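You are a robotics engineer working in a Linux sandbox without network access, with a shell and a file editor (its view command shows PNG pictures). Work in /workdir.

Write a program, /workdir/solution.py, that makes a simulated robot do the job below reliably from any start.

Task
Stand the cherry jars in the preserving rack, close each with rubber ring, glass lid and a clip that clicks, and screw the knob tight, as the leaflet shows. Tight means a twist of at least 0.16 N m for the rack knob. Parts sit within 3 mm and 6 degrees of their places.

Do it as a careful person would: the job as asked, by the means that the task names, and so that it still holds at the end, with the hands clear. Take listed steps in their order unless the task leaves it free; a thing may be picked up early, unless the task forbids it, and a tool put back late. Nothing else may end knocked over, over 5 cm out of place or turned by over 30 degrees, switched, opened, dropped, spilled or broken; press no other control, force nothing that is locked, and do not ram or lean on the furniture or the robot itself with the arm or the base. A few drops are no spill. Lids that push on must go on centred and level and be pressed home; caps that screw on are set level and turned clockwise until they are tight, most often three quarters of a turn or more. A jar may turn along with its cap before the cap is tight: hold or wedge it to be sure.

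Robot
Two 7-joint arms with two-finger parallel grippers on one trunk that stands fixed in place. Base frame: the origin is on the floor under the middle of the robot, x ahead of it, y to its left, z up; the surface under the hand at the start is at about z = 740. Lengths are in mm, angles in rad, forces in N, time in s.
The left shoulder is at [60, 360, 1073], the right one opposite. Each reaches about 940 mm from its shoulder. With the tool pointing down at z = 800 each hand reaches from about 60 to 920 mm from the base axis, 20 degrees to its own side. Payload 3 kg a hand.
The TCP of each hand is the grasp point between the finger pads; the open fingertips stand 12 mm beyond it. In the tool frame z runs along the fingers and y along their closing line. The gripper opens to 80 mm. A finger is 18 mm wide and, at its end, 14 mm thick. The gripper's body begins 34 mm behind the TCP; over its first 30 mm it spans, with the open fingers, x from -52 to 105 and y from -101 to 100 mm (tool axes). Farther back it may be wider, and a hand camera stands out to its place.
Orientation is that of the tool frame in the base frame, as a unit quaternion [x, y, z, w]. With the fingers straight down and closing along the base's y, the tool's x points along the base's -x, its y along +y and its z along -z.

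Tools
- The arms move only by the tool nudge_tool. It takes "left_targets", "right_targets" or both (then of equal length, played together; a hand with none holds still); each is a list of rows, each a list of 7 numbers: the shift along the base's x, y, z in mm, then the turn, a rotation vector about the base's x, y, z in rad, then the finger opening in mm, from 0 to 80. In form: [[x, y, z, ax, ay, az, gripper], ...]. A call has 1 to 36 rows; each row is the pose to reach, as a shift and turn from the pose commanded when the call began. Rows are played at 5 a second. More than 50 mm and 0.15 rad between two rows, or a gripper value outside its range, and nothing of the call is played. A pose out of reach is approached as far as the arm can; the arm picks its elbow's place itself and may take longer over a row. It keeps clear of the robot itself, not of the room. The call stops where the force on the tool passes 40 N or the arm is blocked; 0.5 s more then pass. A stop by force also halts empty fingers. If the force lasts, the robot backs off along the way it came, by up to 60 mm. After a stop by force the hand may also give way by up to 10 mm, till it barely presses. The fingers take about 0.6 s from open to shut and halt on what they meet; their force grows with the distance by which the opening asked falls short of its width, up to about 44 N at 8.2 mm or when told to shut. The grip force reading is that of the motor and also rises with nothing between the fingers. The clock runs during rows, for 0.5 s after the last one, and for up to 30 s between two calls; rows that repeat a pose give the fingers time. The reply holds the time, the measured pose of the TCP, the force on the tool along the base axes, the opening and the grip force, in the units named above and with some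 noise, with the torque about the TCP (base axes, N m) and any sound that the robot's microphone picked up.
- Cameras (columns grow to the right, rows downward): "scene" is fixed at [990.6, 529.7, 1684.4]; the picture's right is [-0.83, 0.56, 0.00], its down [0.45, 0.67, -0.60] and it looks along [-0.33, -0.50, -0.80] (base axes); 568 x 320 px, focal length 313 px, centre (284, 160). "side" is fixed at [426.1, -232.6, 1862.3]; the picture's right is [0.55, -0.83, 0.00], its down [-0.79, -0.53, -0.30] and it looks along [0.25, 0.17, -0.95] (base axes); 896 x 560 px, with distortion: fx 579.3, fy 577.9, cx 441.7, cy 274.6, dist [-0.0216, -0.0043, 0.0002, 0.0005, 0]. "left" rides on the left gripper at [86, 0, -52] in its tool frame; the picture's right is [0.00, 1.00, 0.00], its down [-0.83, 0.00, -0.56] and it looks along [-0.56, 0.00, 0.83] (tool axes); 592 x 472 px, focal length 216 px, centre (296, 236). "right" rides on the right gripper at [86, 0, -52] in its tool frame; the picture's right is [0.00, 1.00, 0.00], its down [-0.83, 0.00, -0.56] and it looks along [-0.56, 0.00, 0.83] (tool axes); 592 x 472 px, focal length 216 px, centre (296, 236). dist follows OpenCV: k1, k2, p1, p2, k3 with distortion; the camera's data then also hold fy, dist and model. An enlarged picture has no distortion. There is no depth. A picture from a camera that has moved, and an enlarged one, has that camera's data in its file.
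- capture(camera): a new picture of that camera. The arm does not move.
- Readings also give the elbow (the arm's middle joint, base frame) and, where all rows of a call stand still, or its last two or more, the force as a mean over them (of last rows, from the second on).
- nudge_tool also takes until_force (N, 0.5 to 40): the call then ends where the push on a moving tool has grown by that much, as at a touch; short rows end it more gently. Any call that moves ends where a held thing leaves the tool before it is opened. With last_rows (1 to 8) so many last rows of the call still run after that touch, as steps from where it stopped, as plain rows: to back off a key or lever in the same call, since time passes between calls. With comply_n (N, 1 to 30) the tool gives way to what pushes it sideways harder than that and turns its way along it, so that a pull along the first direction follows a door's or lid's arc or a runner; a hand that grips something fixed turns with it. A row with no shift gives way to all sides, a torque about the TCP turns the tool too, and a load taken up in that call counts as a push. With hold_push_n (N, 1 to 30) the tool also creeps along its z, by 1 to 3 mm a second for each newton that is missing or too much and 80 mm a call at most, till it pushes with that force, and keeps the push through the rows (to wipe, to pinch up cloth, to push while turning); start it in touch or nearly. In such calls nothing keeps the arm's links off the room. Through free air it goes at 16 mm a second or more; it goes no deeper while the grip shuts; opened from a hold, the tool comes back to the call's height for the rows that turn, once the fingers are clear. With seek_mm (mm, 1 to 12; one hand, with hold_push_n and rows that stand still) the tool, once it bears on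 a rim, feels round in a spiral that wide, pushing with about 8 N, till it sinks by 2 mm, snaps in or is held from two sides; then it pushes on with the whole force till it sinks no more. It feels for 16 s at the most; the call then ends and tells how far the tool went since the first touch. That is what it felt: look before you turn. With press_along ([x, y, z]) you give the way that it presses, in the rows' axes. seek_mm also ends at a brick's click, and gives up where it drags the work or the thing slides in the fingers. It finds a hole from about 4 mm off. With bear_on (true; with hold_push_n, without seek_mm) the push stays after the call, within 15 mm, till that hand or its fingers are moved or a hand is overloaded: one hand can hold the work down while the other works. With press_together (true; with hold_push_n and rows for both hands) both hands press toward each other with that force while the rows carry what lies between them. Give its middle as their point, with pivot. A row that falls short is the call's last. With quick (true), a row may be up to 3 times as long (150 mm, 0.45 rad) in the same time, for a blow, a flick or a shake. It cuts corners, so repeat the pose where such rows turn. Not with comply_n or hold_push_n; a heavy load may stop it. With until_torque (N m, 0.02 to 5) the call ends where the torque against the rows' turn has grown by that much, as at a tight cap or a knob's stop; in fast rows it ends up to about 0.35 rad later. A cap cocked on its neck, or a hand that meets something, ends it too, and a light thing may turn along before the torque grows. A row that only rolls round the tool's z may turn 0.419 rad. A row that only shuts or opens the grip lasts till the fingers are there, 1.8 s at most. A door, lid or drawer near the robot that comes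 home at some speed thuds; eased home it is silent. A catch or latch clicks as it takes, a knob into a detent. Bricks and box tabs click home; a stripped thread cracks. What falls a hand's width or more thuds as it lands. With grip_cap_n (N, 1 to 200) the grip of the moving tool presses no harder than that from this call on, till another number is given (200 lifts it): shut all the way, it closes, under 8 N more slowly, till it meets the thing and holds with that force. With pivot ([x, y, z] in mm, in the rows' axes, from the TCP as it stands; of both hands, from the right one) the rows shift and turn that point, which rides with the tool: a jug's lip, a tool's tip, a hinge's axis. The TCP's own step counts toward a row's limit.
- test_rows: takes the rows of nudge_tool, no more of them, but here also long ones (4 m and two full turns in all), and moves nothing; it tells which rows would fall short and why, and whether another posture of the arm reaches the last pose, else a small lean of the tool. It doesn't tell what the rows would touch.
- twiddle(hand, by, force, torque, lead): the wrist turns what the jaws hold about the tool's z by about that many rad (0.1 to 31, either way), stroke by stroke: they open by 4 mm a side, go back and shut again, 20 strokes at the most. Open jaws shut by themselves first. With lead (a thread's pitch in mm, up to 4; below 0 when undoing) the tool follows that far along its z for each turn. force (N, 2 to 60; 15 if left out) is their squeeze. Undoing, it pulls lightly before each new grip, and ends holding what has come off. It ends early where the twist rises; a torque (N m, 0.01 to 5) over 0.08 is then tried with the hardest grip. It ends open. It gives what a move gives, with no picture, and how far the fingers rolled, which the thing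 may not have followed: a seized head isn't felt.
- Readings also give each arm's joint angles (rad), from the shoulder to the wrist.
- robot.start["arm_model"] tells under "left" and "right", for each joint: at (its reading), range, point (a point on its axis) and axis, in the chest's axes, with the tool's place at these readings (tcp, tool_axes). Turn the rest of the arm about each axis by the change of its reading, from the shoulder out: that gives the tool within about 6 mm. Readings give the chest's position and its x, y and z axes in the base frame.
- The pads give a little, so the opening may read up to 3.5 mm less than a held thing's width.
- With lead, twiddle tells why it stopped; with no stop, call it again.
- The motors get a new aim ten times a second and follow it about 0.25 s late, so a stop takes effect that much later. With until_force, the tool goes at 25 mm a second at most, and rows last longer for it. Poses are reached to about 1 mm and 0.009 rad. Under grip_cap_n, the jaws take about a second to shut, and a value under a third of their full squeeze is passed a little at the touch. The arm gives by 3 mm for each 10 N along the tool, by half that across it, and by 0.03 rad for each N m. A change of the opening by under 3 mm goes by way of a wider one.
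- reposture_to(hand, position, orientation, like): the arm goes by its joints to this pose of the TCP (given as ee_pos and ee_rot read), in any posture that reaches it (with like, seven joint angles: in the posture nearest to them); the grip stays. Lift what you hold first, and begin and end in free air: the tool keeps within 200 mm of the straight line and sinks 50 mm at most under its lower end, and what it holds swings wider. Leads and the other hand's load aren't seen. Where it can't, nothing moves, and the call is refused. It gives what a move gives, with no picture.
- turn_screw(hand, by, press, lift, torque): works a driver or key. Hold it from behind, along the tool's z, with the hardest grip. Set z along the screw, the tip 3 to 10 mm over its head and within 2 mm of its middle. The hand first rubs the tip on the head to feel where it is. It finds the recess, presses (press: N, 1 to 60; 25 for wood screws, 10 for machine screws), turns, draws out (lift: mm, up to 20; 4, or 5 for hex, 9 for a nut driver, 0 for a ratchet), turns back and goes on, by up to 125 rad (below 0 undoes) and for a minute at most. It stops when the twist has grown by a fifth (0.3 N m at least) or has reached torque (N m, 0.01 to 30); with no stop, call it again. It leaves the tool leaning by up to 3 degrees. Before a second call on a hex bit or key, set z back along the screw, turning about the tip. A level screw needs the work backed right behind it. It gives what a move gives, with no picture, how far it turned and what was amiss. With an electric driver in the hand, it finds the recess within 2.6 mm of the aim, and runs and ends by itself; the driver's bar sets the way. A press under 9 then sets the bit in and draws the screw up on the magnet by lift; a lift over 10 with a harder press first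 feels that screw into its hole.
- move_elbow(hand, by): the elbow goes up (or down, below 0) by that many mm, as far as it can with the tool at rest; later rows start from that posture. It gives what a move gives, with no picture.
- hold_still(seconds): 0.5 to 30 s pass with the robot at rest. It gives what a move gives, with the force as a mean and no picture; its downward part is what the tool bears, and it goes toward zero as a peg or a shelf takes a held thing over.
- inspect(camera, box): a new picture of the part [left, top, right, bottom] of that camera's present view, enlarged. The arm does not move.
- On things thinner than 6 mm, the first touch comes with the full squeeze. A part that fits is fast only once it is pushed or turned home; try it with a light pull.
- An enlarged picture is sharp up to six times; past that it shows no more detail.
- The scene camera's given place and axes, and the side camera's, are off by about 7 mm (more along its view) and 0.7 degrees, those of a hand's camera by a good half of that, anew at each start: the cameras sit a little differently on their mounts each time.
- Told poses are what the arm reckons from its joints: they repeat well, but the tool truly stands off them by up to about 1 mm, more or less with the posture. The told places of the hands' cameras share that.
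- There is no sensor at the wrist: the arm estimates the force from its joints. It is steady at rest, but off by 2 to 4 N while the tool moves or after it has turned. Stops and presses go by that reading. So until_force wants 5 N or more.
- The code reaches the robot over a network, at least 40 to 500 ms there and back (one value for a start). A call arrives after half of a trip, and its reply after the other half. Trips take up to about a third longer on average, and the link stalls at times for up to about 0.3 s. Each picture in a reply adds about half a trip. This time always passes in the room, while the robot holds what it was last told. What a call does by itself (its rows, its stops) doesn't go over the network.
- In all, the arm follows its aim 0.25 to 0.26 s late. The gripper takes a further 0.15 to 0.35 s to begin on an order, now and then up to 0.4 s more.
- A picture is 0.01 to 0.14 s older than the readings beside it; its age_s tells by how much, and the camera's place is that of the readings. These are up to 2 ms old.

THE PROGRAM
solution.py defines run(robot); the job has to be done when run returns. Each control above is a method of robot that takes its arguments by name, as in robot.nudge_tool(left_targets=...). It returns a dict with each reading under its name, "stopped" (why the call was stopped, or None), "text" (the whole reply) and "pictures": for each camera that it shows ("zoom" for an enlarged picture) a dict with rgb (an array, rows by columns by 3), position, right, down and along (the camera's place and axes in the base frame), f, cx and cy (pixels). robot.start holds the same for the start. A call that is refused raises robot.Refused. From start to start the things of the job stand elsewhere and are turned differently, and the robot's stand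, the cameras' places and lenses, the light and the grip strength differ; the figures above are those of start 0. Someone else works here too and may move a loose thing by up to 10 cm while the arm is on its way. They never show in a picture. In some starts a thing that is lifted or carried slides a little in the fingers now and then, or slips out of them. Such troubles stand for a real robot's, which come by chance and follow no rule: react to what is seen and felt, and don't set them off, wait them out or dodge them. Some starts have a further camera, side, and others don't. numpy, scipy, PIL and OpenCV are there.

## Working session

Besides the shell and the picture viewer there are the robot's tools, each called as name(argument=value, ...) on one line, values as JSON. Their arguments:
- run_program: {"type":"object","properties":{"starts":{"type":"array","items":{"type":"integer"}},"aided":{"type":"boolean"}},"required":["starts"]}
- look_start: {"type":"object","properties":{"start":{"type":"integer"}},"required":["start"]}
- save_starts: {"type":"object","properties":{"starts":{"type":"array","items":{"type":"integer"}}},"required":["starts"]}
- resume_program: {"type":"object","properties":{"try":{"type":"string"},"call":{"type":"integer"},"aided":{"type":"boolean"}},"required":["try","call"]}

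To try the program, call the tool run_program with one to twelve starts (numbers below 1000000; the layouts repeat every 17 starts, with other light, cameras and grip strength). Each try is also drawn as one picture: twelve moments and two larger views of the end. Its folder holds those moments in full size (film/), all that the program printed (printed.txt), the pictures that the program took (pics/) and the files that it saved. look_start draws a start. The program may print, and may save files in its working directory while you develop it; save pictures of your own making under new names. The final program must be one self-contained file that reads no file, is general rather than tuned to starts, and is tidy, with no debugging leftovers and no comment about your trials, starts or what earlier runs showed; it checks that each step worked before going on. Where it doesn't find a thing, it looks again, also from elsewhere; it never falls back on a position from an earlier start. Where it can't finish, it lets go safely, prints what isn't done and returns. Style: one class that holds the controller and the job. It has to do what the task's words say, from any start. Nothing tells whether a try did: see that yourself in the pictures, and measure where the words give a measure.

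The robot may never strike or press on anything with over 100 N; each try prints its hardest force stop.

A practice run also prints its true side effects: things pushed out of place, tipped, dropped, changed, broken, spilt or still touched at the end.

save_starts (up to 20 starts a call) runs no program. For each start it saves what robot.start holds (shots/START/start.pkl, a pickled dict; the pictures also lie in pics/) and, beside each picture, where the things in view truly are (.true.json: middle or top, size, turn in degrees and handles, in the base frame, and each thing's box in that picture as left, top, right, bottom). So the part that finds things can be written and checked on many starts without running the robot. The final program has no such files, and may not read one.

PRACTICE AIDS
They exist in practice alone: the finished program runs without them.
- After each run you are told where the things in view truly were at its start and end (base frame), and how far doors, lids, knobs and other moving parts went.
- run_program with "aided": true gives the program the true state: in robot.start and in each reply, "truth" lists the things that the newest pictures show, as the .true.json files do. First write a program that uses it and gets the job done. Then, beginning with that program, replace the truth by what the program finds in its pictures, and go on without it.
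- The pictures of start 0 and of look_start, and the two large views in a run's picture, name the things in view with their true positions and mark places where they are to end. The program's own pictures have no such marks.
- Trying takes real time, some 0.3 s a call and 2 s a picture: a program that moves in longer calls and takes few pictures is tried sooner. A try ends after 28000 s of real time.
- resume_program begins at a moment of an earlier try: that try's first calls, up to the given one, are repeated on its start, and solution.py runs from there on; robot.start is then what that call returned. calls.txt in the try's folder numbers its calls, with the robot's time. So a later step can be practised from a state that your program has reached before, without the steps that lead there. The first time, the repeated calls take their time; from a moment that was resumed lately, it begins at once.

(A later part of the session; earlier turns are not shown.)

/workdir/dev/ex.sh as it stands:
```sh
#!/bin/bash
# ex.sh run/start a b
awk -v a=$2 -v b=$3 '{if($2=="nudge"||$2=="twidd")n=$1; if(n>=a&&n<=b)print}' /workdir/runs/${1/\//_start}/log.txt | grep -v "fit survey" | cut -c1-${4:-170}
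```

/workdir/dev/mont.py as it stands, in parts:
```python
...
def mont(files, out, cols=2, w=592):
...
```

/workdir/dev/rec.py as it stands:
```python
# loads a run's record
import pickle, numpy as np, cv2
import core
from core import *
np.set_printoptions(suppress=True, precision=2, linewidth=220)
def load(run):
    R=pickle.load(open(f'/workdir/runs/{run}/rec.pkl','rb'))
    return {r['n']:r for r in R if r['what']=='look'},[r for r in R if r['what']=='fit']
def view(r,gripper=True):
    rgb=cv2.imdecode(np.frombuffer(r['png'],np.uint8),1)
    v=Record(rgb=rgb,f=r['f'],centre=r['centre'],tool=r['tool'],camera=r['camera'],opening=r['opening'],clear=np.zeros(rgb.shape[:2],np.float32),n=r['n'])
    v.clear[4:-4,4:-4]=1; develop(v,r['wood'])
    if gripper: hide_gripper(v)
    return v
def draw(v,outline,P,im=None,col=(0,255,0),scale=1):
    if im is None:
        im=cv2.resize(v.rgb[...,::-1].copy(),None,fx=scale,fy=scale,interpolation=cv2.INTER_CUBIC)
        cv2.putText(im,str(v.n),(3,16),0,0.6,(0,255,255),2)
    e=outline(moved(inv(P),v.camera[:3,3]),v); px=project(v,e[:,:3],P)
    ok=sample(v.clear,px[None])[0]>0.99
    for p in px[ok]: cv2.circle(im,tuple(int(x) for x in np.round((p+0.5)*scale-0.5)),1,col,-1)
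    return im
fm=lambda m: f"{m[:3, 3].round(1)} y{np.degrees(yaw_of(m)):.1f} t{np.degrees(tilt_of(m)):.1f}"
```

run_program(starts=[66,74,75,76,77,78,79,80,81,82,83,85])

```text
start 66: the program ran to its end; ended at 1083 s after 373 calls; force stops 0; side effects: none; picture: runs/022_start66/film.png
truly, at the start (base frame, mm): preserving rack middle [495.0, 69.0, 813.0], turned -82.0 degrees; small cherry jar middle [614.0, 337.0, 780.0], turned 97.0 degrees; rubber jar ring middle [377.0, -125.0, 757.0], turned -9.0 degrees; glass jar lid middle [632.0, -153.0, 746.0], turned 15.0 degrees; small cherry jar middle [715.0, 289.0, 780.0], turned 98.0 degrees; rubber jar ring middle [379.0, -198.0, 757.0], turned 11.0 degrees; glass jar lid middle [523.0, -361.0, 746.0], turned 30.0 degrees; small cherry jar middle [445.0, 257.0, 780.0], turned -120.0 degrees; rubber jar ring middle [380.0, -274.0, 757.0], turned 6.0 degrees; glass jar lid middle [684.0, 21.0, 746.0], turned -110.0 degrees; small cherry jar middle [668.0, 179.0, 780.0], turned -159.0 degrees; rubber jar ring middle [382.0, -350.0, 757.0], turned -14.0 degrees; glass jar lid middle [513.0, -135.0, 746.0], turned -136.0 degrees; spring clip middle [381.0, 451.0, 761.0], turned 97.0 degrees; spring clip middle [424.0, 349.0, 761.0], turned 91.0 degrees; spring clip middle [341.0, 252.0, 761.0], turned 128.0 degrees
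truly, at the end (base frame, mm): preserving rack middle [495.0, 68.0, 813.0], turned -82.0 degrees; small cherry jar middle [548.0, 29.0, 784.0], turned 104.0 degrees; rubber jar ring middle [553.0, 27.0, 817.0], turned -26.0 degrees; glass jar lid middle [535.0, 122.0, 825.0], turned 2.0 degrees; small cherry jar middle [535.0, 121.0, 784.0], turned 5.0 degrees; rubber jar ring middle [460.0, 20.0, 817.0], turned 41.0 degrees; glass jar lid middle [548.0, 29.0, 825.0], turned 62.0 degrees; small cherry jar middle [444.0, 107.0, 784.0], turned -94.0 degrees; rubber jar ring middle [539.0, 124.0, 817.0], turned 40.0 degrees; glass jar lid middle [444.0, 108.0, 825.0], turned -132.0 degrees; small cherry jar middle [456.0, 17.0, 784.0], turned -132.0 degrees; rubber jar ring middle [449.0, 105.0, 817.0], turned -28.0 degrees; glass jar lid middle [456.0, 16.0, 825.0], turned -157.0 degrees; spring clip middle [535.0, 121.0, 826.0], turned 98.0 degrees; spring clip middle [548.0, 29.0, 826.0], turned 98.0 degrees; spring clip middle [444.0, 107.0, 826.0], turned 98.0 degrees
setback 185 the lid is not where it was seen

start 74: the program ran to its end; ended at 1200 s after 417 calls; force stops 0; side effects: none; picture: runs/022_start74/film.png
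truly, at the start (base frame, mm): preserving rack middle [695.0, -104.0, 813.0], turned -90.0 degrees; small cherry jar middle [468.0, -97.0, 780.0], turned -72.0 degrees; rubber jar ring middle [498.0, -231.0, 757.0], turned -20.0 degrees; glass jar lid middle [653.0, -414.0, 746.0], turned -53.0 degrees; small cherry jar middle [566.0, 157.0, 780.0], turned 158.0 degrees; rubber jar ring middle [486.0, -303.0, 757.0], turned 0.0 degrees; glass jar lid middle [695.0, -575.0, 746.0], turned 148.0 degrees; small cherry jar middle [726.0, 157.0, 780.0], turned -111.0 degrees; rubber jar ring middle [473.0, -377.0, 757.0], turned -5.0 degrees; glass jar lid middle [771.0, -264.0, 746.0], turned -150.0 degrees; small cherry jar middle [620.0, 66.0, 780.0], turned 24.0 degrees; rubber jar ring middle [460.0, -453.0, 757.0], turned -25.0 degrees; glass jar lid middle [470.0, -604.0, 746.0], turned -83.0 degrees; spring clip middle [444.0, 107.0, 761.0], turned 115.0 degrees; spring clip middle [629.0, 256.0, 761.0], turned -78.0 degrees; spring clip middle [552.0, 239.0, 761.0], turned 146.0 degrees
truly, at the end (base frame, mm): preserving rack middle [694.0, -105.0, 813.0], turned -90.0 degrees; small cherry jar middle [740.0, -150.0, 784.0], turned -110.0 degrees; rubber jar ring middle [653.0, -61.0, 817.0], turned -34.0 degrees; glass jar lid middle [649.0, -150.0, 825.0], turned -13.0 degrees; small cherry jar middle [740.0, -59.0, 784.0], turned 177.0 degrees; rubber jar ring middle [653.0, -147.0, 817.0], turned 34.0 degrees; glass jar lid middle [740.0, -60.0, 825.0], turned 167.0 degrees; small cherry jar middle [649.0, -151.0, 784.0], turned -92.0 degrees; rubber jar ring middle [745.0, -148.0, 817.0], turned 31.0 degrees; glass jar lid middle [650.0, -59.0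, 825.0], turned -120.0 degrees; small cherry jar middle [649.0, -59.0, 784.0], turned 53.0 degrees; rubber jar ring middle [737.0, -57.0, 817.0], turned 151.0 degrees; glass jar lid middle [741.0, -151.0, 825.0], turned -59.0 degrees; spring clip middle [740.0, -150.0, 826.0], turned 90.0 degrees; spring clip middle [649.0, -151.0, 826.0], turned 89.0 degrees; spring clip middle [649.0, -59.0, 826.0], turned 89.0 degrees
setback 29 the jar is not where it was seen
setback 321 the left hand did not get clear: stopped in row 7 (left hand): the held thing left the tool; the commanded pos

start 75: the program ran to its end; ended at 1108 s after 393 calls; force stops 0; side effects: none; picture: runs/022_start75/film.png
truly, at the start (base frame, mm): preserving rack middle [607.0, -101.0, 813.0], turned -91.0 degrees; small cherry jar middle [721.0, 235.0, 780.0], turned -119.0 degrees; rubber jar ring middle [517.0, -284.0, 757.0], turned -6.0 degrees; glass jar lid middle [627.0, -381.0, 746.0], turned -176.0 degrees; small cherry jar middle [741.0, 70.0, 780.0], turned 85.0 degrees; rubber jar ring middle [521.0, -357.0, 757.0], turned 14.0 degrees; glass jar lid middle [767.0, -423.0, 746.0], turned -97.0 degrees; small cherry jar middle [450.0, -63.0, 780.0], turned -171.0 degrees; rubber jar ring middle [526.0, -432.0, 757.0], turned 9.0 degrees; glass jar lid middle [662.0, -525.0, 746.0], turned -102.0 degrees; small cherry jar middle [595.0, 345.0, 780.0], turned 178.0 degrees; rubber jar ring middle [531.0, -508.0, 757.0], turned -11.0 degrees; glass jar lid middle [695.0, -279.0, 746.0], turned 117.0 degrees; spring clip middle [612.0, 211.0, 761.0], turned -60.0 degrees; spring clip middle [521.0, 86.0, 761.0], turned 21.0 degrees; spring clip middle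 [436.0, 294.0, 761.0], turned 41.0 degrees
truly, at the end (base frame, mm): preserving rack middle [607.0, -102.0, 813.0], turned -91.0 degrees; small cherry jar middle [655.0, -56.0, 784.0], turned 159.0 degrees; rubber jar ring middle [559.0, -51.0, 817.0], turned 146.0 degrees; glass jar lid middle [654.0, -148.0, 825.0], turned -173.0 degrees; small cherry jar middle [563.0, -54.0, 784.0], turned 114.0 degrees; rubber jar ring middle [658.0, -53.0, 817.0], turned 31.0 degrees; glass jar lid middle [563.0, -54.0, 825.0], turned -88.0 degrees; small cherry jar middle [561.0, -147.0, 784.0], turned -132.0 degrees; rubber jar ring middle [565.0, -145.0, 817.0], turned 30.0 degrees; glass jar lid middle [655.0, -55.0, 825.0], turned 7.0 degrees; small cherry jar middle [653.0, -149.0, 784.0], turned 87.0 degrees; rubber jar ring middle [651.0, -146.0, 817.0], turned 143.0 degrees; glass jar lid middle [561.0, -148.0, 825.0], turned 136.0 degrees; spring clip middle [653.0, -149.0, 826.0], turned -91.0 degrees; spring clip middle [563.0, -54.0, 826.0], turned 89.0 degrees; spring clip middle [561.0, -147.0, 826.0], turned 89.0 degrees
setback 206 the right hand did not get clear: stopped in row 7 (right hand): the held thing left the tool; the commanded p

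start 76: the program ran to its end; ended at 1004 s after 357 calls; force stops 0; side effects: none; picture: runs/022_start76/film.png
truly, at the start (base frame, mm): preserving rack middle [554.0, -172.0, 813.0], turned -88.0 degrees; small cherry jar middle [735.0, 75.0, 780.0], turned -122.0 degrees; rubber jar ring middle [458.0, -351.0, 757.0], turned -15.0 degrees; glass jar lid middle [685.0, -444.0, 746.0], turned -54.0 degrees; small cherry jar middle [747.0, -24.0, 780.0], turned 65.0 degrees; rubber jar ring middle [453.0, -424.0, 757.0], turned 5.0 degrees; glass jar lid middle [767.0, -564.0, 746.0], turned 23.0 degrees; small cherry jar middle [717.0, -122.0, 780.0], turned 88.0 degrees; rubber jar ring middle [447.0, -499.0, 757.0], turned 0.0 degrees; glass jar lid middle [423.0, 8.0, 746.0], turned -45.0 degrees; small cherry jar middle [627.0, 12.0, 780.0], turned 7.0 degrees; rubber jar ring middle [441.0, -576.0, 757.0], turned -20.0 degrees; glass jar lid middle [555.0, -416.0, 746.0], turned 77.0 degrees; spring clip middle [388.0, 227.0, 761.0], turned 65.0 degrees; spring clip middle [541.0, 36.0, 761.0], turned 52.0 degrees; spring clip middle [454.0, 124.0, 761.0], turned 107.0 degrees
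truly, at the end (base frame, mm): preserving rack middle [554.0, -172.0, 813.0], turned -89.0 degrees; small cherry jar middle [599.0, -124.0, 784.0], turned 179.0 degrees; rubber jar ring middle [506.0, -216.0, 817.0], turned 149.0 degrees; glass jar lid middle [602.0, -216.0, 825.0], turned -42.0 degrees; small cherry jar middle [507.0, -126.0, 784.0], turned 6.0 degrees; rubber jar ring middle [602.0, -121.0, 817.0], turned 35.0 degrees; glass jar lid middle [509.0, -217.0, 825.0], turned 45.0 degrees; small cherry jar middle [602.0, -216.0, 784.0], turned 58.0 degrees; rubber jar ring middle [511.0, -124.0, 817.0], turned 32.0 degrees; glass jar lid middle [507.0, -125.0, 825.0], turned -94.0 degrees; small cherry jar middle [510.0, -218.0, 784.0], turned 48.0 degrees; rubber jar ring middle [598.0, -213.0, 817.0], turned 145.0 degrees; glass jar lid middle [598.0, -123.0, 825.0], turned 88.0 degrees; spring clip middle [510.0, -218.0, 826.0], turned 92.0 degrees; spring clip middle [507.0, -126.0, 826.0], turned 92.0 degrees; spring clip middle [602.0, -216.0, 826.0], turned 92.0 degrees

start 77: the program ran to its end; ended at 1326 s after 524 calls; force stops 0; side effects: none; picture: runs/022_start77/film.png
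truly, at the start (base frame, mm): preserving rack middle [681.0, -92.0, 813.0], turned -91.0 degrees; small cherry jar middle [617.0, 272.0, 780.0], turned 27.0 degrees; rubber jar ring middle [568.0, -278.0, 757.0], turned -6.0 degrees; glass jar lid middle [832.0, -407.0, 746.0], turned 95.0 degrees; small cherry jar middle [700.0, 145.0, 780.0], turned -169.0 degrees; rubber jar ring middle [572.0, -351.0, 757.0], turned 14.0 degrees; glass jar lid middle [834.0, -180.0, 746.0], turned 90.0 degrees; small cherry jar middle [872.0, 133.0, 780.0], turned -56.0 degrees; rubber jar ring middle [577.0, -426.0, 757.0], turned 9.0 degrees; glass jar lid middle [729.0, -296.0, 746.0], turned -80.0 degrees; small cherry jar middle [518.0, -151.0, 780.0], turned 132.0 degrees; rubber jar ring middle [582.0, -503.0, 757.0], turned -11.0 degrees; glass jar lid middle [816.0, -571.0, 746.0], turned -160.0 degrees; spring clip middle [683.0, 64.0, 761.0], turned 17.0 degrees; spring clip middle [517.0, 135.0, 761.0], turned -114.0 degrees; spring clip middle [522.0, 301.0, 761.0], turned -178.0 degrees
truly, at the end (base frame, mm): preserving rack middle [739.0, -119.0, 813.0], turned -90.0 degrees; small cherry jar middle [693.0, -73.0, 784.0], turned 36.0 degrees; rubber jar ring middle [691.0, -163.0, 817.0], turned 147.0 degrees; glass jar lid middle [694.0, -165.0, 825.0], turned 96.0 degrees; small cherry jar middle [785.0, -73.0, 784.0], turned 151.0 degrees; rubber jar ring middle [789.0, -69.0, 817.0], turned 30.0 degrees; glass jar lid middle [786.0, -165.0, 825.0], turned 110.0 degrees; small cherry jar middle [693.0, -166.0, 784.0], turned -96.0 degrees; rubber jar ring middle [698.0, -71.0, 817.0], turned 31.0 degrees; glass jar lid middle [785.0, -72.0, 825.0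], turned -134.0 degrees; small cherry jar middle [785.0, -166.0, 784.0], turned 111.0 degrees; rubber jar ring middle [783.0, -163.0, 817.0], turned 144.0 degrees; glass jar lid middle [695.0, -73.0, 825.0], turned -140.0 degrees; spring clip middle [785.0, -166.0, 826.0], turned -90.0 degrees; spring clip middle [785.0, -73.0, 826.0], turned -90.0 degrees; spring clip middle [693.0, -166.0, 826.0], turned 90.0 degrees
setback 51 the right hand did not get to its goal: stopped in row 2 (right hand): the force on the tool changed by as muc

start 78: the program ran to its end; ended at 988 s after 365 calls; force stops 0; side effects: none; picture: runs/022_start78/film.png
truly, at the start (base frame, mm): preserving rack middle [618.0, -150.0, 813.0], turned -90.0 degrees; small cherry jar middle [527.0, 232.0, 780.0], turned -180.0 degrees; rubber jar ring middle [474.0, -334.0, 757.0], turned 1.0 degrees; glass jar lid middle [640.0, -603.0, 746.0], turned -113.0 degrees; small cherry jar middle [650.0, 89.0, 780.0], turned 177.0 degrees; rubber jar ring middle [488.0, -406.0, 757.0], turned 21.0 degrees; glass jar lid middle [777.0, -223.0, 746.0], turned -4.0 degrees; small cherry jar middle [781.0, -108.0, 780.0], turned -75.0 degrees; rubber jar ring middle [502.0, -480.0, 757.0], turned 16.0 degrees; glass jar lid middle [442.0, -177.0, 746.0], turned -41.0 degrees; small cherry jar middle [736.0, 18.0, 780.0], turned 176.0 degrees; rubber jar ring middle [516.0, -556.0, 757.0], turned -4.0 degrees; glass jar lid middle [808.0, -517.0, 746.0], turned 97.0 degrees; spring clip middle [453.0, 7.0, 761.0], turned 94.0 degrees; spring clip middle [522.0, -18.0, 761.0], turned -166.0 degrees; spring clip middle [473.0, 354.0, 761.0], turned -115.0 degrees
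truly, at the end (base frame, mm): preserving rack middle [617.0, -150.0, 813.0], turned -90.0 degrees; small cherry jar middle [664.0, -105.0, 784.0], turned -144.0 degrees; rubber jar ring middle [661.0, -102.0, 817.0], turned 142.0 degrees; glass jar lid middle [665.0, -196.0, 825.0], turned -94.0 degrees; small cherry jar middle [572.0, -196.0, 784.0], turned 167.0 degrees; rubber jar ring middle [577.0, -102.0, 817.0], turned 31.0 degrees; glass jar lid middle [664.0, -105.0, 825.0], turned -38.0 degrees; small cherry jar middle [664.0, -196.0, 784.0], turned -65.0 degrees; rubber jar ring middle [568.0, -198.0, 817.0], turned -152.0 degrees; glass jar lid middle [572.0, -196.0, 825.0], turned -72.0 degrees; small cherry jar middle [572.0, -104.0, 784.0], turned 146.0 degrees; rubber jar ring middle [662.0, -193.0, 817.0], turned 143.0 degrees; glass jar lid middle [573.0, -104.0, 825.0], turned 105.0 degrees; spring clip middle [664.0, -196.0, 826.0], turned 89.0 degrees; spring clip middle [572.0, -104.0, 826.0], turned -92.0 degrees; spring clip middle [664.0, -105.0, 826.0], turned -92.0 degrees

start 79: the program ran to its end; ended at 1115 s after 387 calls; force stops 0; side effects: none; picture: runs/022_start79/film.png
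truly, at the start (base frame, mm): preserving rack middle [658.0, -8.0, 813.0], turned 12.0 degrees; small cherry jar middle [718.0, 360.0, 780.0], turned 38.0 degrees; rubber jar ring middle [453.0, -228.0, 757.0], turned -5.0 degrees; glass jar lid middle [579.0, -508.0, 746.0], turned -76.0 degrees; small cherry jar middle [685.0, 257.0, 780.0], turned 103.0 degrees; rubber jar ring middle [459.0, -302.0, 757.0], turned 15.0 degrees; glass jar lid middle [715.0, -457.0, 746.0], turned 127.0 degrees; small cherry jar middle [547.0, 215.0, 780.0], turned 22.0 degrees; rubber jar ring middle [465.0, -377.0, 757.0], turned 10.0 degrees; glass jar lid middle [637.0, -190.0, 746.0], turned -6.0 degrees; small cherry jar middle [893.0, 121.0, 780.0], turned -13.0 degrees; rubber jar ring middle [471.0, -453.0, 757.0], turned -10.0 degrees; glass jar lid middle [572.0, -281.0, 746.0], turned 143.0 degrees; spring clip middle [500.0, 284.0, 761.0], turned 4.0 degrees; spring clip middle [456.0, 146.0, 761.0], turned 64.0 degrees; spring clip middle [439.0, -68.0, 761.0], turned -25.0 degrees
truly, at the end (base frame, mm): preserving rack middle [658.0, -8.0, 813.0], turned 12.0 degrees; small cherry jar middle [713.0, -43.0, 784.0], turned 29.0 degrees; rubber jar ring middle [609.0, 26.0, 817.0], turned -21.0 degrees; glass jar lid middle [624.0, -63.0, 825.0], turned -43.0 degrees; small cherry jar middle [693.0, 47.0, 784.0], turned 35.0 degrees; rubber jar ring middle [627.0, -59.0, 817.0], turned 45.0 degrees; glass jar lid middle [714.0, -43.0, 825.0], turned 149.0 degrees; small cherry jar middle [623.0, -63.0, 784.0], turned 53.0 degrees; rubber jar ring middle [697.0, 51.0, 817.0], turned 43.0 degrees; glass jar lid middle [604.0, 28.0, 825.0], turned -44.0 degrees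; small cherry jar middle [604.0, 27.0, 784.0], turned 47.0 degrees; rubber jar ring middle [710.0, -41.0, 817.0], turned 156.0 degrees; glass jar lid middle [694.0, 48.0, 825.0], turned 145.0 degrees; spring clip middle [604.0, 27.0, 826.0], turned 102.0 degrees; spring clip middle [693.0, 47.0, 826.0], turned 102.0 degrees; spring clip middle [623.0, -63.0, 826.0], turned 102.0 degrees

start 80: the program ran to its end; ended at 1185 s after 393 calls; force stops 0; side effects: none; picture: runs/022_start80/film.png
truly, at the start (base frame, mm): preserving rack middle [621.0, 39.0, 813.0], turned -89.0 degrees; small cherry jar middle [779.0, 153.0, 780.0], turned -7.0 degrees; rubber jar ring middle [472.0, -173.0, 757.0], turned -7.0 degrees; glass jar lid middle [709.0, -128.0, 746.0], turned 9.0 degrees; small cherry jar middle [680.0, 343.0, 780.0], turned 110.0 degrees; rubber jar ring middle [476.0, -246.0, 757.0], turned 13.0 degrees; glass jar lid middle [733.0, -238.0, 746.0], turned 4.0 degrees; small cherry jar middle [456.0, 132.0, 780.0], turned 165.0 degrees; rubber jar ring middle [480.0, -322.0, 757.0], turned 8.0 degrees; glass jar lid middle [581.0, -128.0, 746.0], turned -110.0 degrees; small cherry jar middle [661.0, 217.0, 780.0], turned -88.0 degrees; rubber jar ring middle [484.0, -398.0, 757.0], turned -12.0 degrees; glass jar lid middle [675.0, -314.0, 746.0], turned 90.0 degrees; spring clip middle [526.0, 530.0, 761.0], turned 134.0 degrees; spring clip middle [594.0, 205.0, 761.0], turned -58.0 degrees; spring clip middle [474.0, 291.0, 761.0], turned 126.0 degrees
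truly, at the end (base frame, mm): preserving rack middle [621.0, 38.0, 813.0], turned -89.0 degrees; small cherry jar middle [668.0, -6.0, 784.0], turned -6.0 degrees; rubber jar ring middle [579.0, 81.0, 817.0], turned -32.0 degrees; glass jar lid middle [576.0, -9.0, 825.0], turned 30.0 degrees; small cherry jar middle [667.0, 86.0, 784.0], turned -9.0 degrees; rubber jar ring middle [581.0, -6.0, 817.0], turned 31.0 degrees; glass jar lid middle [669.0, -6.0, 825.0], turned -5.0 degrees; small cherry jar middle [575.0, 84.0, 784.0], turned -163.0 degrees; rubber jar ring middle [673.0, -3.0, 817.0], turned 32.0 degrees; glass jar lid middle [576.0, 83.0, 825.0], turned -159.0 degrees; small cherry jar middle [577.0, -9.0, 784.0], turned -125.0 degrees; rubber jar ring middle [664.0, 89.0, 817.0], turned 146.0 degrees; glass jar lid middle [668.0, 86.0, 825.0], turned 91.0 degrees; spring clip middle [667.0, 86.0, 826.0], turned 91.0 degrees; spring clip middle [577.0, -9.0, 826.0], turned -90.0 degrees; spring clip middle [575.0, 84.0, 826.0], turned 91.0 degrees
setback 245 the lid is not where it was seen

start 81: the program ran to its end; ended at 1112 s after 383 calls; force stops 0; side effects: none; picture: runs/022_start81/film.png
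truly, at the start (base frame, mm): preserving rack middle [673.0, -14.0, 813.0], turned -92.0 degrees; small cherry jar middle [749.0, 201.0, 780.0], turned -64.0 degrees; rubber jar ring middle [547.0, -203.0, 757.0], turned -16.0 degrees; glass jar lid middle [660.0, -275.0, 746.0], turned 63.0 degrees; small cherry jar middle [701.0, 321.0, 780.0], turned 150.0 degrees; rubber jar ring middle [539.0, -276.0, 757.0], turned 4.0 degrees; glass jar lid middle [751.0, -218.0, 746.0], turned -66.0 degrees; small cherry jar middle [653.0, 151.0, 780.0], turned -53.0 degrees; rubber jar ring middle [532.0, -351.0, 757.0], turned -1.0 degrees; glass jar lid middle [649.0, -166.0, 746.0], turned -91.0 degrees; small cherry jar middle [543.0, 189.0, 780.0], turned 91.0 degrees; rubber jar ring middle [524.0, -427.0, 757.0], turned -21.0 degrees; glass jar lid middle [787.0, -399.0, 746.0], turned 14.0 degrees; spring clip middle [584.0, 318.0, 761.0], turned 14.0 degrees; spring clip middle [500.0, 114.0, 761.0], turned 46.0 degrees; spring clip middle [501.0, 39.0, 761.0], turned 170.0 degrees
truly, at the end (base frame, mm): preserving rack middle [673.0, -15.0, 813.0], turned -93.0 degrees; small cherry jar middle [722.0, 28.0, 784.0], turned -49.0 degrees; rubber jar ring middle [627.0, -61.0, 817.0], turned -30.0 degrees; glass jar lid middle [722.0, 29.0, 825.0], turned 48.0 degrees; small cherry jar middle [715.0, -63.0, 784.0], turned 56.0 degrees; rubber jar ring middle [719.0, -60.0, 817.0], turned 30.0 degrees; glass jar lid middle [715.0, -63.0, 825.0], turned -80.0 degrees; small cherry jar middle [629.0, 33.0, 784.0], turned -38.0 degrees; rubber jar ring middle [726.0, 31.0, 817.0], turned 26.0 degrees; glass jar lid middle [623.0, -58.0, 825.0], turned -154.0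 degrees; small cherry jar middle [624.0, -58.0, 784.0], turned 68.0 degrees; rubber jar ring middle [626.0, 36.0, 817.0], turned 139.0 degrees; glass jar lid middle [629.0, 32.0, 825.0], turned 10.0 degrees; spring clip middle [715.0, -63.0, 826.0], turned 86.0 degrees; spring clip middle [629.0, 33.0, 826.0], turned 86.0 degrees; spring clip middle [624.0, -58.0, 826.0], turned 86.0 degrees

start 82: the program ran to its end; ended at 964 s after 369 calls; force stops 0; side effects: none; picture: runs/022_start82/film.png
truly, at the start (base frame, mm): preserving rack middle [534.0, 23.0, 813.0], turned 15.0 degrees; small cherry jar middle [349.0, 170.0, 780.0], turned -74.0 degrees; rubber jar ring middle [371.0, -232.0, 757.0], turned -9.0 degrees; glass jar lid middle [650.0, -162.0, 746.0], turned -55.0 degrees; small cherry jar middle [650.0, 208.0, 780.0], turned -101.0 degrees; rubber jar ring middle [372.0, -305.0, 757.0], turned 11.0 degrees; glass jar lid middle [495.0, -194.0, 746.0], turned 87.0 degrees; small cherry jar middle [340.0, 76.0, 780.0], turned 68.0 degrees; rubber jar ring middle [374.0, -380.0, 757.0], turned 6.0 degrees; glass jar lid middle [607.0, -282.0, 746.0], turned 180.0 degrees; small cherry jar middle [471.0, 340.0, 780.0], turned -164.0 degrees; rubber jar ring middle [375.0, -457.0, 757.0], turned -14.0 degrees; glass jar lid middle [473.0, -388.0, 746.0], turned -113.0 degrees; spring clip middle [446.0, 182.0, 761.0], turned -159.0 degrees; spring clip middle [472.0, 252.0, 761.0], turned -54.0 degrees; spring clip middle [339.0, 474.0, 761.0], turned 120.0 degrees
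truly, at the end (base frame, mm): preserving rack middle [534.0, 23.0, 813.0], turned 15.0 degrees; small cherry jar middle [502.0, -33.0, 784.0], turned 0.0 degrees; rubber jar ring middle [484.0, 53.0, 817.0], turned -18.0 degrees; glass jar lid middle [590.0, -12.0, 825.0], turned -60.0 degrees; small cherry jar middle [590.0, -11.0, 784.0], turned -167.0 degrees; rubber jar ring middle [505.0, -29.0, 817.0], turned 49.0 degrees; glass jar lid middle [479.0, 55.0, 825.0], turned 63.0 degrees; small cherry jar middle [478.0, 55.0, 784.0], turned 42.0 degrees; rubber jar ring middle [570.0, 83.0, 817.0], turned 46.0 degrees; glass jar lid middle [567.0, 79.0, 825.0], turned 175.0 degrees; small cherry jar middle [567.0, 79.0, 784.0], turned 90.0 degrees; rubber jar ring middle [586.0, -9.0, 817.0], turned 158.0 degrees; glass jar lid middle [503.0, -33.0, 825.0], turned -117.0 degrees; spring clip middle [502.0, -33.0, 826.0], turned -74.0 degrees; spring clip middle [478.0, 55.0, 826.0], turned -74.0 degrees; spring clip middle [590.0, -11.0, 826.0], turned 106.0 degrees

start 83: the program ran to its end; ended at 1020 s after 352 calls; force stops 0; side effects: none; picture: runs/022_start83/film.png
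truly, at the start (base frame, mm): preserving rack middle [495.0, 69.0, 813.0], turned -82.0 degrees; small cherry jar middle [614.0, 337.0, 780.0], turned 97.0 degrees; rubber jar ring middle [377.0, -125.0, 757.0], turned -9.0 degrees; glass jar lid middle [632.0, -153.0, 746.0], turned 15.0 degrees; small cherry jar middle [715.0, 289.0, 780.0], turned 98.0 degrees; rubber jar ring middle [379.0, -198.0, 757.0], turned 11.0 degrees; glass jar lid middle [523.0, -361.0, 746.0], turned 30.0 degrees; small cherry jar middle [445.0, 257.0, 780.0], turned -120.0 degrees; rubber jar ring middle [380.0, -273.0, 757.0], turned 6.0 degrees; glass jar lid middle [684.0, 21.0, 746.0], turned -110.0 degrees; small cherry jar middle [668.0, 179.0, 780.0], turned -159.0 degrees; rubber jar ring middle [382.0, -350.0, 757.0], turned -14.0 degrees; glass jar lid middle [513.0, -135.0, 746.0], turned -136.0 degrees; spring clip middle [381.0, 451.0, 761.0], turned 97.0 degrees; spring clip middle [424.0, 349.0, 761.0], turned 91.0 degrees; spring clip middle [341.0, 252.0, 761.0], turned 128.0 degrees
truly, at the end (base frame, mm): preserving rack middle [495.0, 69.0, 813.0], turned -82.0 degrees; small cherry jar middle [547.0, 29.0, 784.0], turned 105.0 degrees; rubber jar ring middle [551.0, 27.0, 817.0], turned -26.0 degrees; glass jar lid middle [534.0, 120.0, 825.0], turned 2.0 degrees; small cherry jar middle [456.0, 16.0, 784.0], turned 117.0 degrees; rubber jar ring middle [459.0, 19.0, 817.0], turned 39.0 degrees; glass jar lid middle [547.0, 29.0, 825.0], turned 37.0 degrees; small cherry jar middle [444.0, 107.0, 784.0], turned -93.0 degrees; rubber jar ring middle [537.0, 122.0, 817.0], turned 39.0 degrees; glass jar lid middle [443.0, 106.0, 825.0], turned -133.0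 degrees; small cherry jar middle [534.0, 120.0, 784.0], turned 100.0 degrees; rubber jar ring middle [447.0, 104.0, 817.0], turned -30.0 degrees; glass jar lid middle [455.0, 16.0, 825.0], turned -159.0 degrees; spring clip middle [534.0, 120.0, 826.0], turned 97.0 degrees; spring clip middle [547.0, 29.0, 826.0], turned 97.0 degrees; spring clip middle [444.0, 107.0, 826.0], turned 97.0 degrees

start 85: the program ran to its end; ended at 1086 s after 412 calls; force stops 0; side effects: none; picture: runs/022_start85/film.png
truly, at the start (base frame, mm): preserving rack middle [697.0, 10.0, 813.0], turned -91.0 degrees; small cherry jar middle [534.0, 75.0, 780.0], turned -2.0 degrees; rubber jar ring middle [554.0, -222.0, 757.0], turned -13.0 degrees; glass jar lid middle [883.0, -150.0, 746.0], turned -10.0 degrees; small cherry jar middle [774.0, 397.0, 780.0], turned 148.0 degrees; rubber jar ring middle [550.0, -296.0, 757.0], turned 7.0 degrees; glass jar lid middle [666.0, -482.0, 746.0], turned -80.0 degrees; small cherry jar middle [627.0, 491.0, 780.0], turned 169.0 degrees; rubber jar ring middle [545.0, -371.0, 757.0], turned 2.0 degrees; glass jar lid middle [846.0, -319.0, 746.0], turned 149.0 degrees; small cherry jar middle [817.0, 266.0, 780.0], turned 169.0 degrees; rubber jar ring middle [541.0, -447.0, 757.0], turned -18.0 degrees; glass jar lid middle [688.0, -305.0, 746.0], turned -59.0 degrees; spring clip middle [529.0, -57.0, 761.0], turned 132.0 degrees; spring clip middle [713.0, 189.0, 761.0], turned -170.0 degrees; spring clip middle [841.0, 158.0, 761.0], turned -120.0 degrees
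truly, at the end (base frame, mm): preserving rack middle [697.0, 10.0, 813.0], turned -92.0 degrees; small cherry jar middle [650.0, -34.0, 784.0], turned 26.0 degrees; rubber jar ring middle [749.0, 51.0, 817.0], turned -34.0 degrees; glass jar lid middle [745.0, 54.0, 825.0], turned -31.0 degrees; small cherry jar middle [742.0, -36.0, 784.0], turned 65.0 degrees; rubber jar ring middle [746.0, -34.0, 817.0], turned 31.0 degrees; glass jar lid middle [742.0, -36.0, 825.0], turned -72.0 degrees; small cherry jar middle [745.0, 54.0, 784.0], turned 157.0 degrees; rubber jar ring middle [655.0, -32.0, 817.0], turned 29.0 degrees; glass jar lid middle [651.0, -34.0, 825.0], turned 148.0 degrees; small cherry jar middle [652.0, 57.0, 784.0], turned 178.0 degrees; rubber jar ring middle [649.0, 60.0, 817.0], turned 143.0 degrees; glass jar lid middle [653.0, 56.0, 825.0], turned -70.0 degrees; spring clip middle [650.0, -34.0, 826.0], turned 89.0 degrees; spring clip middle [652.0, 57.0, 826.0], turned -92.0 degrees; spring clip middle [745.0, 54.0, 826.0], turned -91.0 degrees
```

```bash
cd /workdir/dev; for d in ../runs/022_*; do echo $(basename $d) snaps $(grep -c "heard:.*snap" $d/log.txt) thuds $(grep -c "heard:.*thud" $d/log.txt) tight $(grep -c "torque asked" $d/log.txt) $(grep "find_fitted knob_outline" $d/log.txt | tail -1 | cut -c32-90) $(tail -1 $d/log.txt); done; grep -E "^(pick|fetch|set_down|survey|put_on|SETBACK|  table)" ../runs/022_start77/log.txt | cut -c1-120 | head -24; ./ex.sh 022/77 49 53 130
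```

```text
022_start66 snaps 4 thuds 0 tight 1 [368] q0.60 [494.5 67.8 875.4] y142.4 t0.0 d [-0.52 0.75 END [4, 4, 4, 4] True calls 373 sim 1083.0 real 1808
022_start74 snaps 4 thuds 0 tight 1 [413] q0.61 [ 695. -104.2 875.4] y-178.7 t0.0 d [ 0.1 -0 END [4, 4, 4, 4] True calls 417 sim 1199.8 real 1973
022_start75 snaps 4 thuds 0 tight 1 [389] q0.65 [ 607.1 -102.1 874.5] y133.1 t0.0 d [-0.05 0. END [4, 4, 4, 4] True calls 393 sim 1108.0 real 1781
022_start76 snaps 4 thuds 0 tight 1 [353] q0.60 [ 553.4 -171.4 874.9] y-176.0 t0.0 d [ 1.74 -0 END [4, 4, 4, 4] True calls 357 sim 1004.0 real 1688
022_start77 snaps 4 thuds 0 tight 1 [520] q0.58 [ 739.2 -118.8 875.3] y179.1 t0.0 d [0.04 0.42 END [4, 4, 4, 4] True calls 524 sim 1326.0 real 2121
022_start78 snaps 4 thuds 0 tight 1 [361] q0.66 [ 617.1 -150.7 874.6] y135.1 t0.0 d [-0.21 0. END [4, 4, 4, 4] True calls 365 sim 987.4 real 1710
022_start79 snaps 4 thuds 0 tight 1 [383] q0.63 [657.9 -8.1 874.9] y148.3 t0.0 d [0.38 0.36 0. END [4, 4, 4, 4] True calls 387 sim 1115.0 real 1830
022_start80 snaps 4 thuds 0 tight 1 [389] q0.60 [621.7 38.7 874.2] y136.9 t0.0 d [ 0.29 -0.04 END [4, 4, 4, 4] True calls 393 sim 1184.4 real 1881
022_start81 snaps 4 thuds 0 tight 1 [379] q0.62 [672.7 -15.2 874.4] y41.6 t0.0 d [-1.31 0.04 END [4, 4, 4, 4] True calls 383 sim 1111.9 real 1896
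022_start82 snaps 4 thuds 0 tight 1 [363] q0.61 [534.1 20.9 874.9] y-117.2 t0.0 d [1.65 0.29 0 END [4, 4, 4, 4] True calls 369 sim 963.8 real 1702
022_start83 snaps 4 thuds 0 tight 1 [348] q0.61 [494.9 68.8 874.5] y143.8 t0.0 d [0.56 0. 0. END [4, 4, 4, 4] True calls 352 sim 1019.4 real 1648
022_start85 snaps 4 thuds 0 tight 1 [408] q0.65 [696.8 10.4 874.7] y135.7 t0.0 d [0.38 0.78 0. END [4, 4, 4, 4] True calls 412 sim 1085.9 real 1758
survey 0
  table [787.4 -99.2 740. ] y0.0 t0.0 leaflet [ 912. -186.  740.] y6.0 t0.0 rack [683.4 -92.2 740. ] y-1.0 t0.0
fetch lid
pick right lid [ 837.1 -181.3  740. ] y-0.0 t0.0 [ 836.4 -181.1  754.3] y-20.0 t6.9
set_down [ 737.4 -398.2  754.5] y-0.1 t6.9
pick right jar [ 520.  -152.4  740. ] y0.0 t0.0 [ 520.  -152.4  794.5] y20.0 t0.0
put_on jar 3
SETBACK 51 the right hand did not get to its goal: stopped in row 2 (right hand): the force on the tool changed by as mu
set_down [558.6  22.1 795.1] y39.8 t0.1
survey 1
  table [787. -99. 740.] y0.0 t0.0 leaflet [ 912. -186.  740.] y6.0 t0.0 rack [ 757.2 -124.4  740. ] y-0.8 t0.0
fetch rack
pick right rack [ 757.2 -124.4  740. ] y-0.8 t0.0 [ 757.2 -124.4  864. ] y20.0 t0.0
set_down [ 738.6 -118.   863.8] y19.9 t0.2
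fetch clip
pick right clip [682.8  64.2 740. ] y16.4 t0.0 [682.8  64.2 784.5] y106.4 t0.0
set_down [678.3  42.1 785. ] y50.0 t0.2
pick right jar [560.1  22.5 740. ] y-0.0 t0.0 [560.1  22.5 794.5] y40.0 t0.0
put_on jar 3
pick left jar [616.8 272.9 740. ] y0.0 t0.0 [616.8 272.9 794.5] y-10.0 t0.0
put_on jar 1
fetch jar
pick left jar [701.4 145.1 740. ] y0.0 t0.0 [701.4 145.1 794.5] y-20.0 t0.0
set_down [637.7 142.2 794.6] y-19.9 t0.2
    49 nudge 125.3 r [517.4, -150.9, 970.2] F [-0.8, -0.6, -4.0] w 51.9 22.7 J0.3 
    50 nudge 127.5 r [729.8, -138.6, 969.9] F [1.0, -2.4, -6.8] w 51.9 23.0 J0.3 
    51 nudge 130.2 r [729.3, -138.8, 930.1] F [-1.6, 2.0, 0.6] w 51.9 22.7 J0.4 stopped in row 2 (right hand): the force on the to
SETBACK 51 the right hand did not get to its goal: stopped in row 2 (right hand): the force on the tool changed by as much as was 
free_hand
    52 nudge 131.2 r [729.3, -138.9, 930.1] F [-1.7, 1.7, 0.5] w 51.9 23.0 J0.4 
    53 nudge 132.4 r [729.0, -139.0, 969.7] F [-1.1, 1.5, -0.3] w 51.9 23.0 J0.4 
set_down [558.6  22.1 795.1] y39.8 t0.1
```

```bash
cd /workdir/dev; cat > endp.py <<'E'
from rec import *; from mont import mont; import sys,glob
ims=[]
for d in sorted(glob.glob(f'/workdir/runs/{sys.argv[1]}_*')):
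    L,F=load(d.split('/')[-1]); r=L[max(L)]
    im=cv2.imdecode(np.frombuffer(r['png'],np.uint8),1)[...,::-1].copy(); cv2.putText(im,d.split('_')[-1],(3,24),0,0.9,(0,255,255),2); ims.append(im)
mont(ims,'m.png',4,375)
E
python3 endp.py 022; ls ../runs/022_start77/film
```

```text
00_0s.png
01_34s.png
02_89s.png
03_132s.png
04_229s.png
05_322s.png
06_400s.png
07_549s.png
08_760s.png
09_992s.png
10_1105s.png
11_1326s.png
```

View /workdir/dev/m.png

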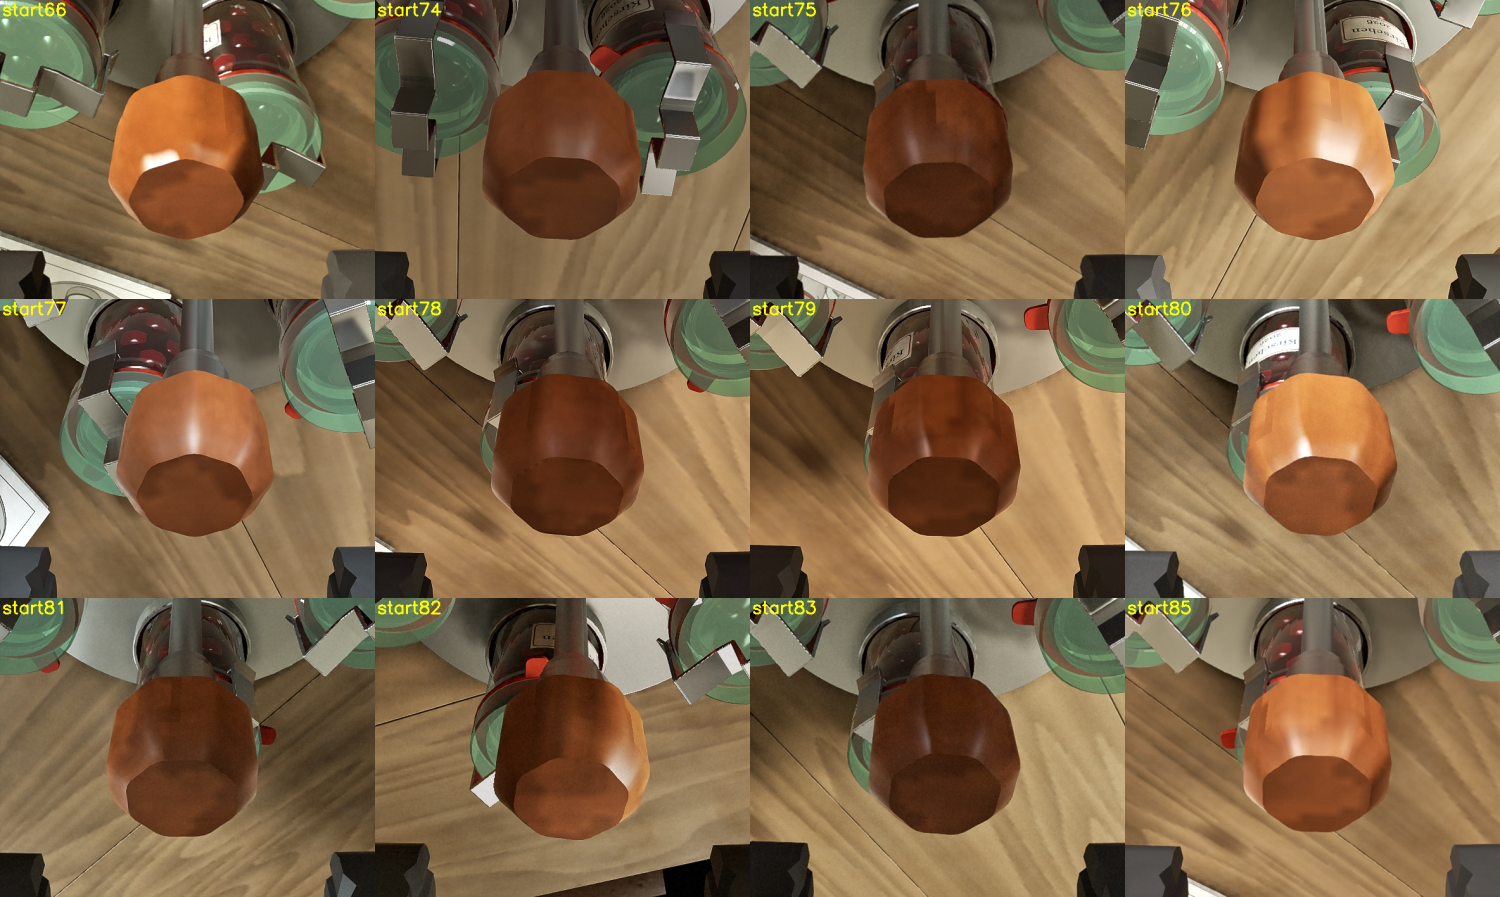

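```bash
cd /workdir/dev; cat plan.py; cat mkstate.py | head -30; ls state; ls ../shots | tr '\n' ' '
```

```text
# planner on stored states, with a map
import pickle, sys, time, os, numpy as np
from core import *
f=lambda m: f"({m[0,3]:.0f},{m[1,3]:.0f} y{np.degrees(yaw_of(m)):.0f} t{np.degrees(tilt_of(m)):.0f})"
def job(s):
    J=Canner(Record(start=pickle.load(open('/workdir/shots/0/start.pkl','rb')))); J.hand='left'
    J.__dict__.update(pickle.load(open(f'state/{s}.pkl','rb'))); J.loose.update({k:[] for k in LYING}); return J
def chart(J):
    im=np.full((560,900,3),255,np.uint8); P=lambda p:(int((750-p[1])*0.6),int((1130-p[0])*0.6))
    cv2.polylines(im,[np.array([P(p) for p in moved(J.table,[(-359,-649,0),(359,-649,0),(359,649,0),(-359,649,0)])])],True,(0,0,0))
    cv2.line(im,*[P(p) for p in moved(J.leaflet,[(0,-216,0),(0,216,0)])],(0,0,0),3)
    for x,y,r,z in J.pillars(): cv2.circle(im,P((x,y)),int(r*.6),(0,0,int(min(255,(z-740)*3))),1)
    for k,l in J.loose.items():
        for p in l: cv2.putText(im,k,P(p[:2,3]),0,0.4,(255,0,0))
    return im
def dry(J):
    log=[]
    def pick(hand,kind,place,grasp,any_way=False):
        J.hand=hand; J.tool=lambda h=None: grasp
        J.load=Record(kind=kind,place=inv(grasp)@place)
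        e=J.effort(hand,grasp,PARTS[kind].opening,J.pillars(place) if kind!='ring' else J.pillars(place)[:0])
        if kind!='rack': J.loose[kind]=[o for o in J.loose[kind] if o is not place]
        log.append(f'{hand[0]}{kind[0]}'+(f'<{e:.0f}>' if e>45 else '')); J.g=grasp; return True
    def set_down(tool):
        P=tool@J.load.place; log[-1]+=f'[{J.load.kind} {f(J.g)}->{f(tool)}]'; J.load=None; return upright(*P[:2,3],TABLE,yaw_of(P))
    def install(k,seat):
        e=J.fittings(J.hand,k,seat)[0][0]; log[-1]+=str(seat)+(f'({e:.0f})' if e>55 else ''); J.load=None
    J.pick=pick; J.set_down=set_down; J.install=install
    try:
        for _ in range(40):
            if J.tight: break
            J.advance(STEPS[min(J.layers)])
    except RuntimeError as e: log.append('FAIL '+str(e))
    return log
if __name__=='__main__':
  for s in sys.argv[1:]:
    t=time.time(); print(s,' '.join(dry(job(s))),round(time.time()-t,1))
# stores the first survey of a run's log as a planner state
import re, sys, pickle
from core import *
def poses(l): return [upright(*map(float,a.split()),math.radians(float(y))) for a,y in re.findall(r'\[([^\]]+)\] y(\S+)',l)]
for a in sys.argv[1:]:
    run,s=a.split('/'); L=open(f'../runs/{run}_start{s}/log.txt').read().split('\n'); i=[k for k,l in enumerate(L) if l.startswith('  table')][0]
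    t,lf,r=poses(L[i]); loose={l.split()[0]:poses(l) for l in L[i+1:i+6]}
    on=loose['ring']; along=np.linalg.svd([p[:2,3]-on[0][:2,3] for p in on])[2][0]
    pickle.dump(dict(table=t,leaflet=lf,rack=r,loose=loose,board=[upright(*p[:3,3],math.atan2(-along[0],along[1])) for p in on]),open(f'state/{int(s)%17}.pkl','wb'))
0.pkl
1.pkl
10.pkl
11.pkl
13.pkl
14.pkl
15.pkl
16.pkl
2.pkl
3.pkl
5.pkl
6.pkl
8.pkl
9.pkl
0 1 10 11 12 13 14 15 16 2 3 4 5 6 7 8 9 
```

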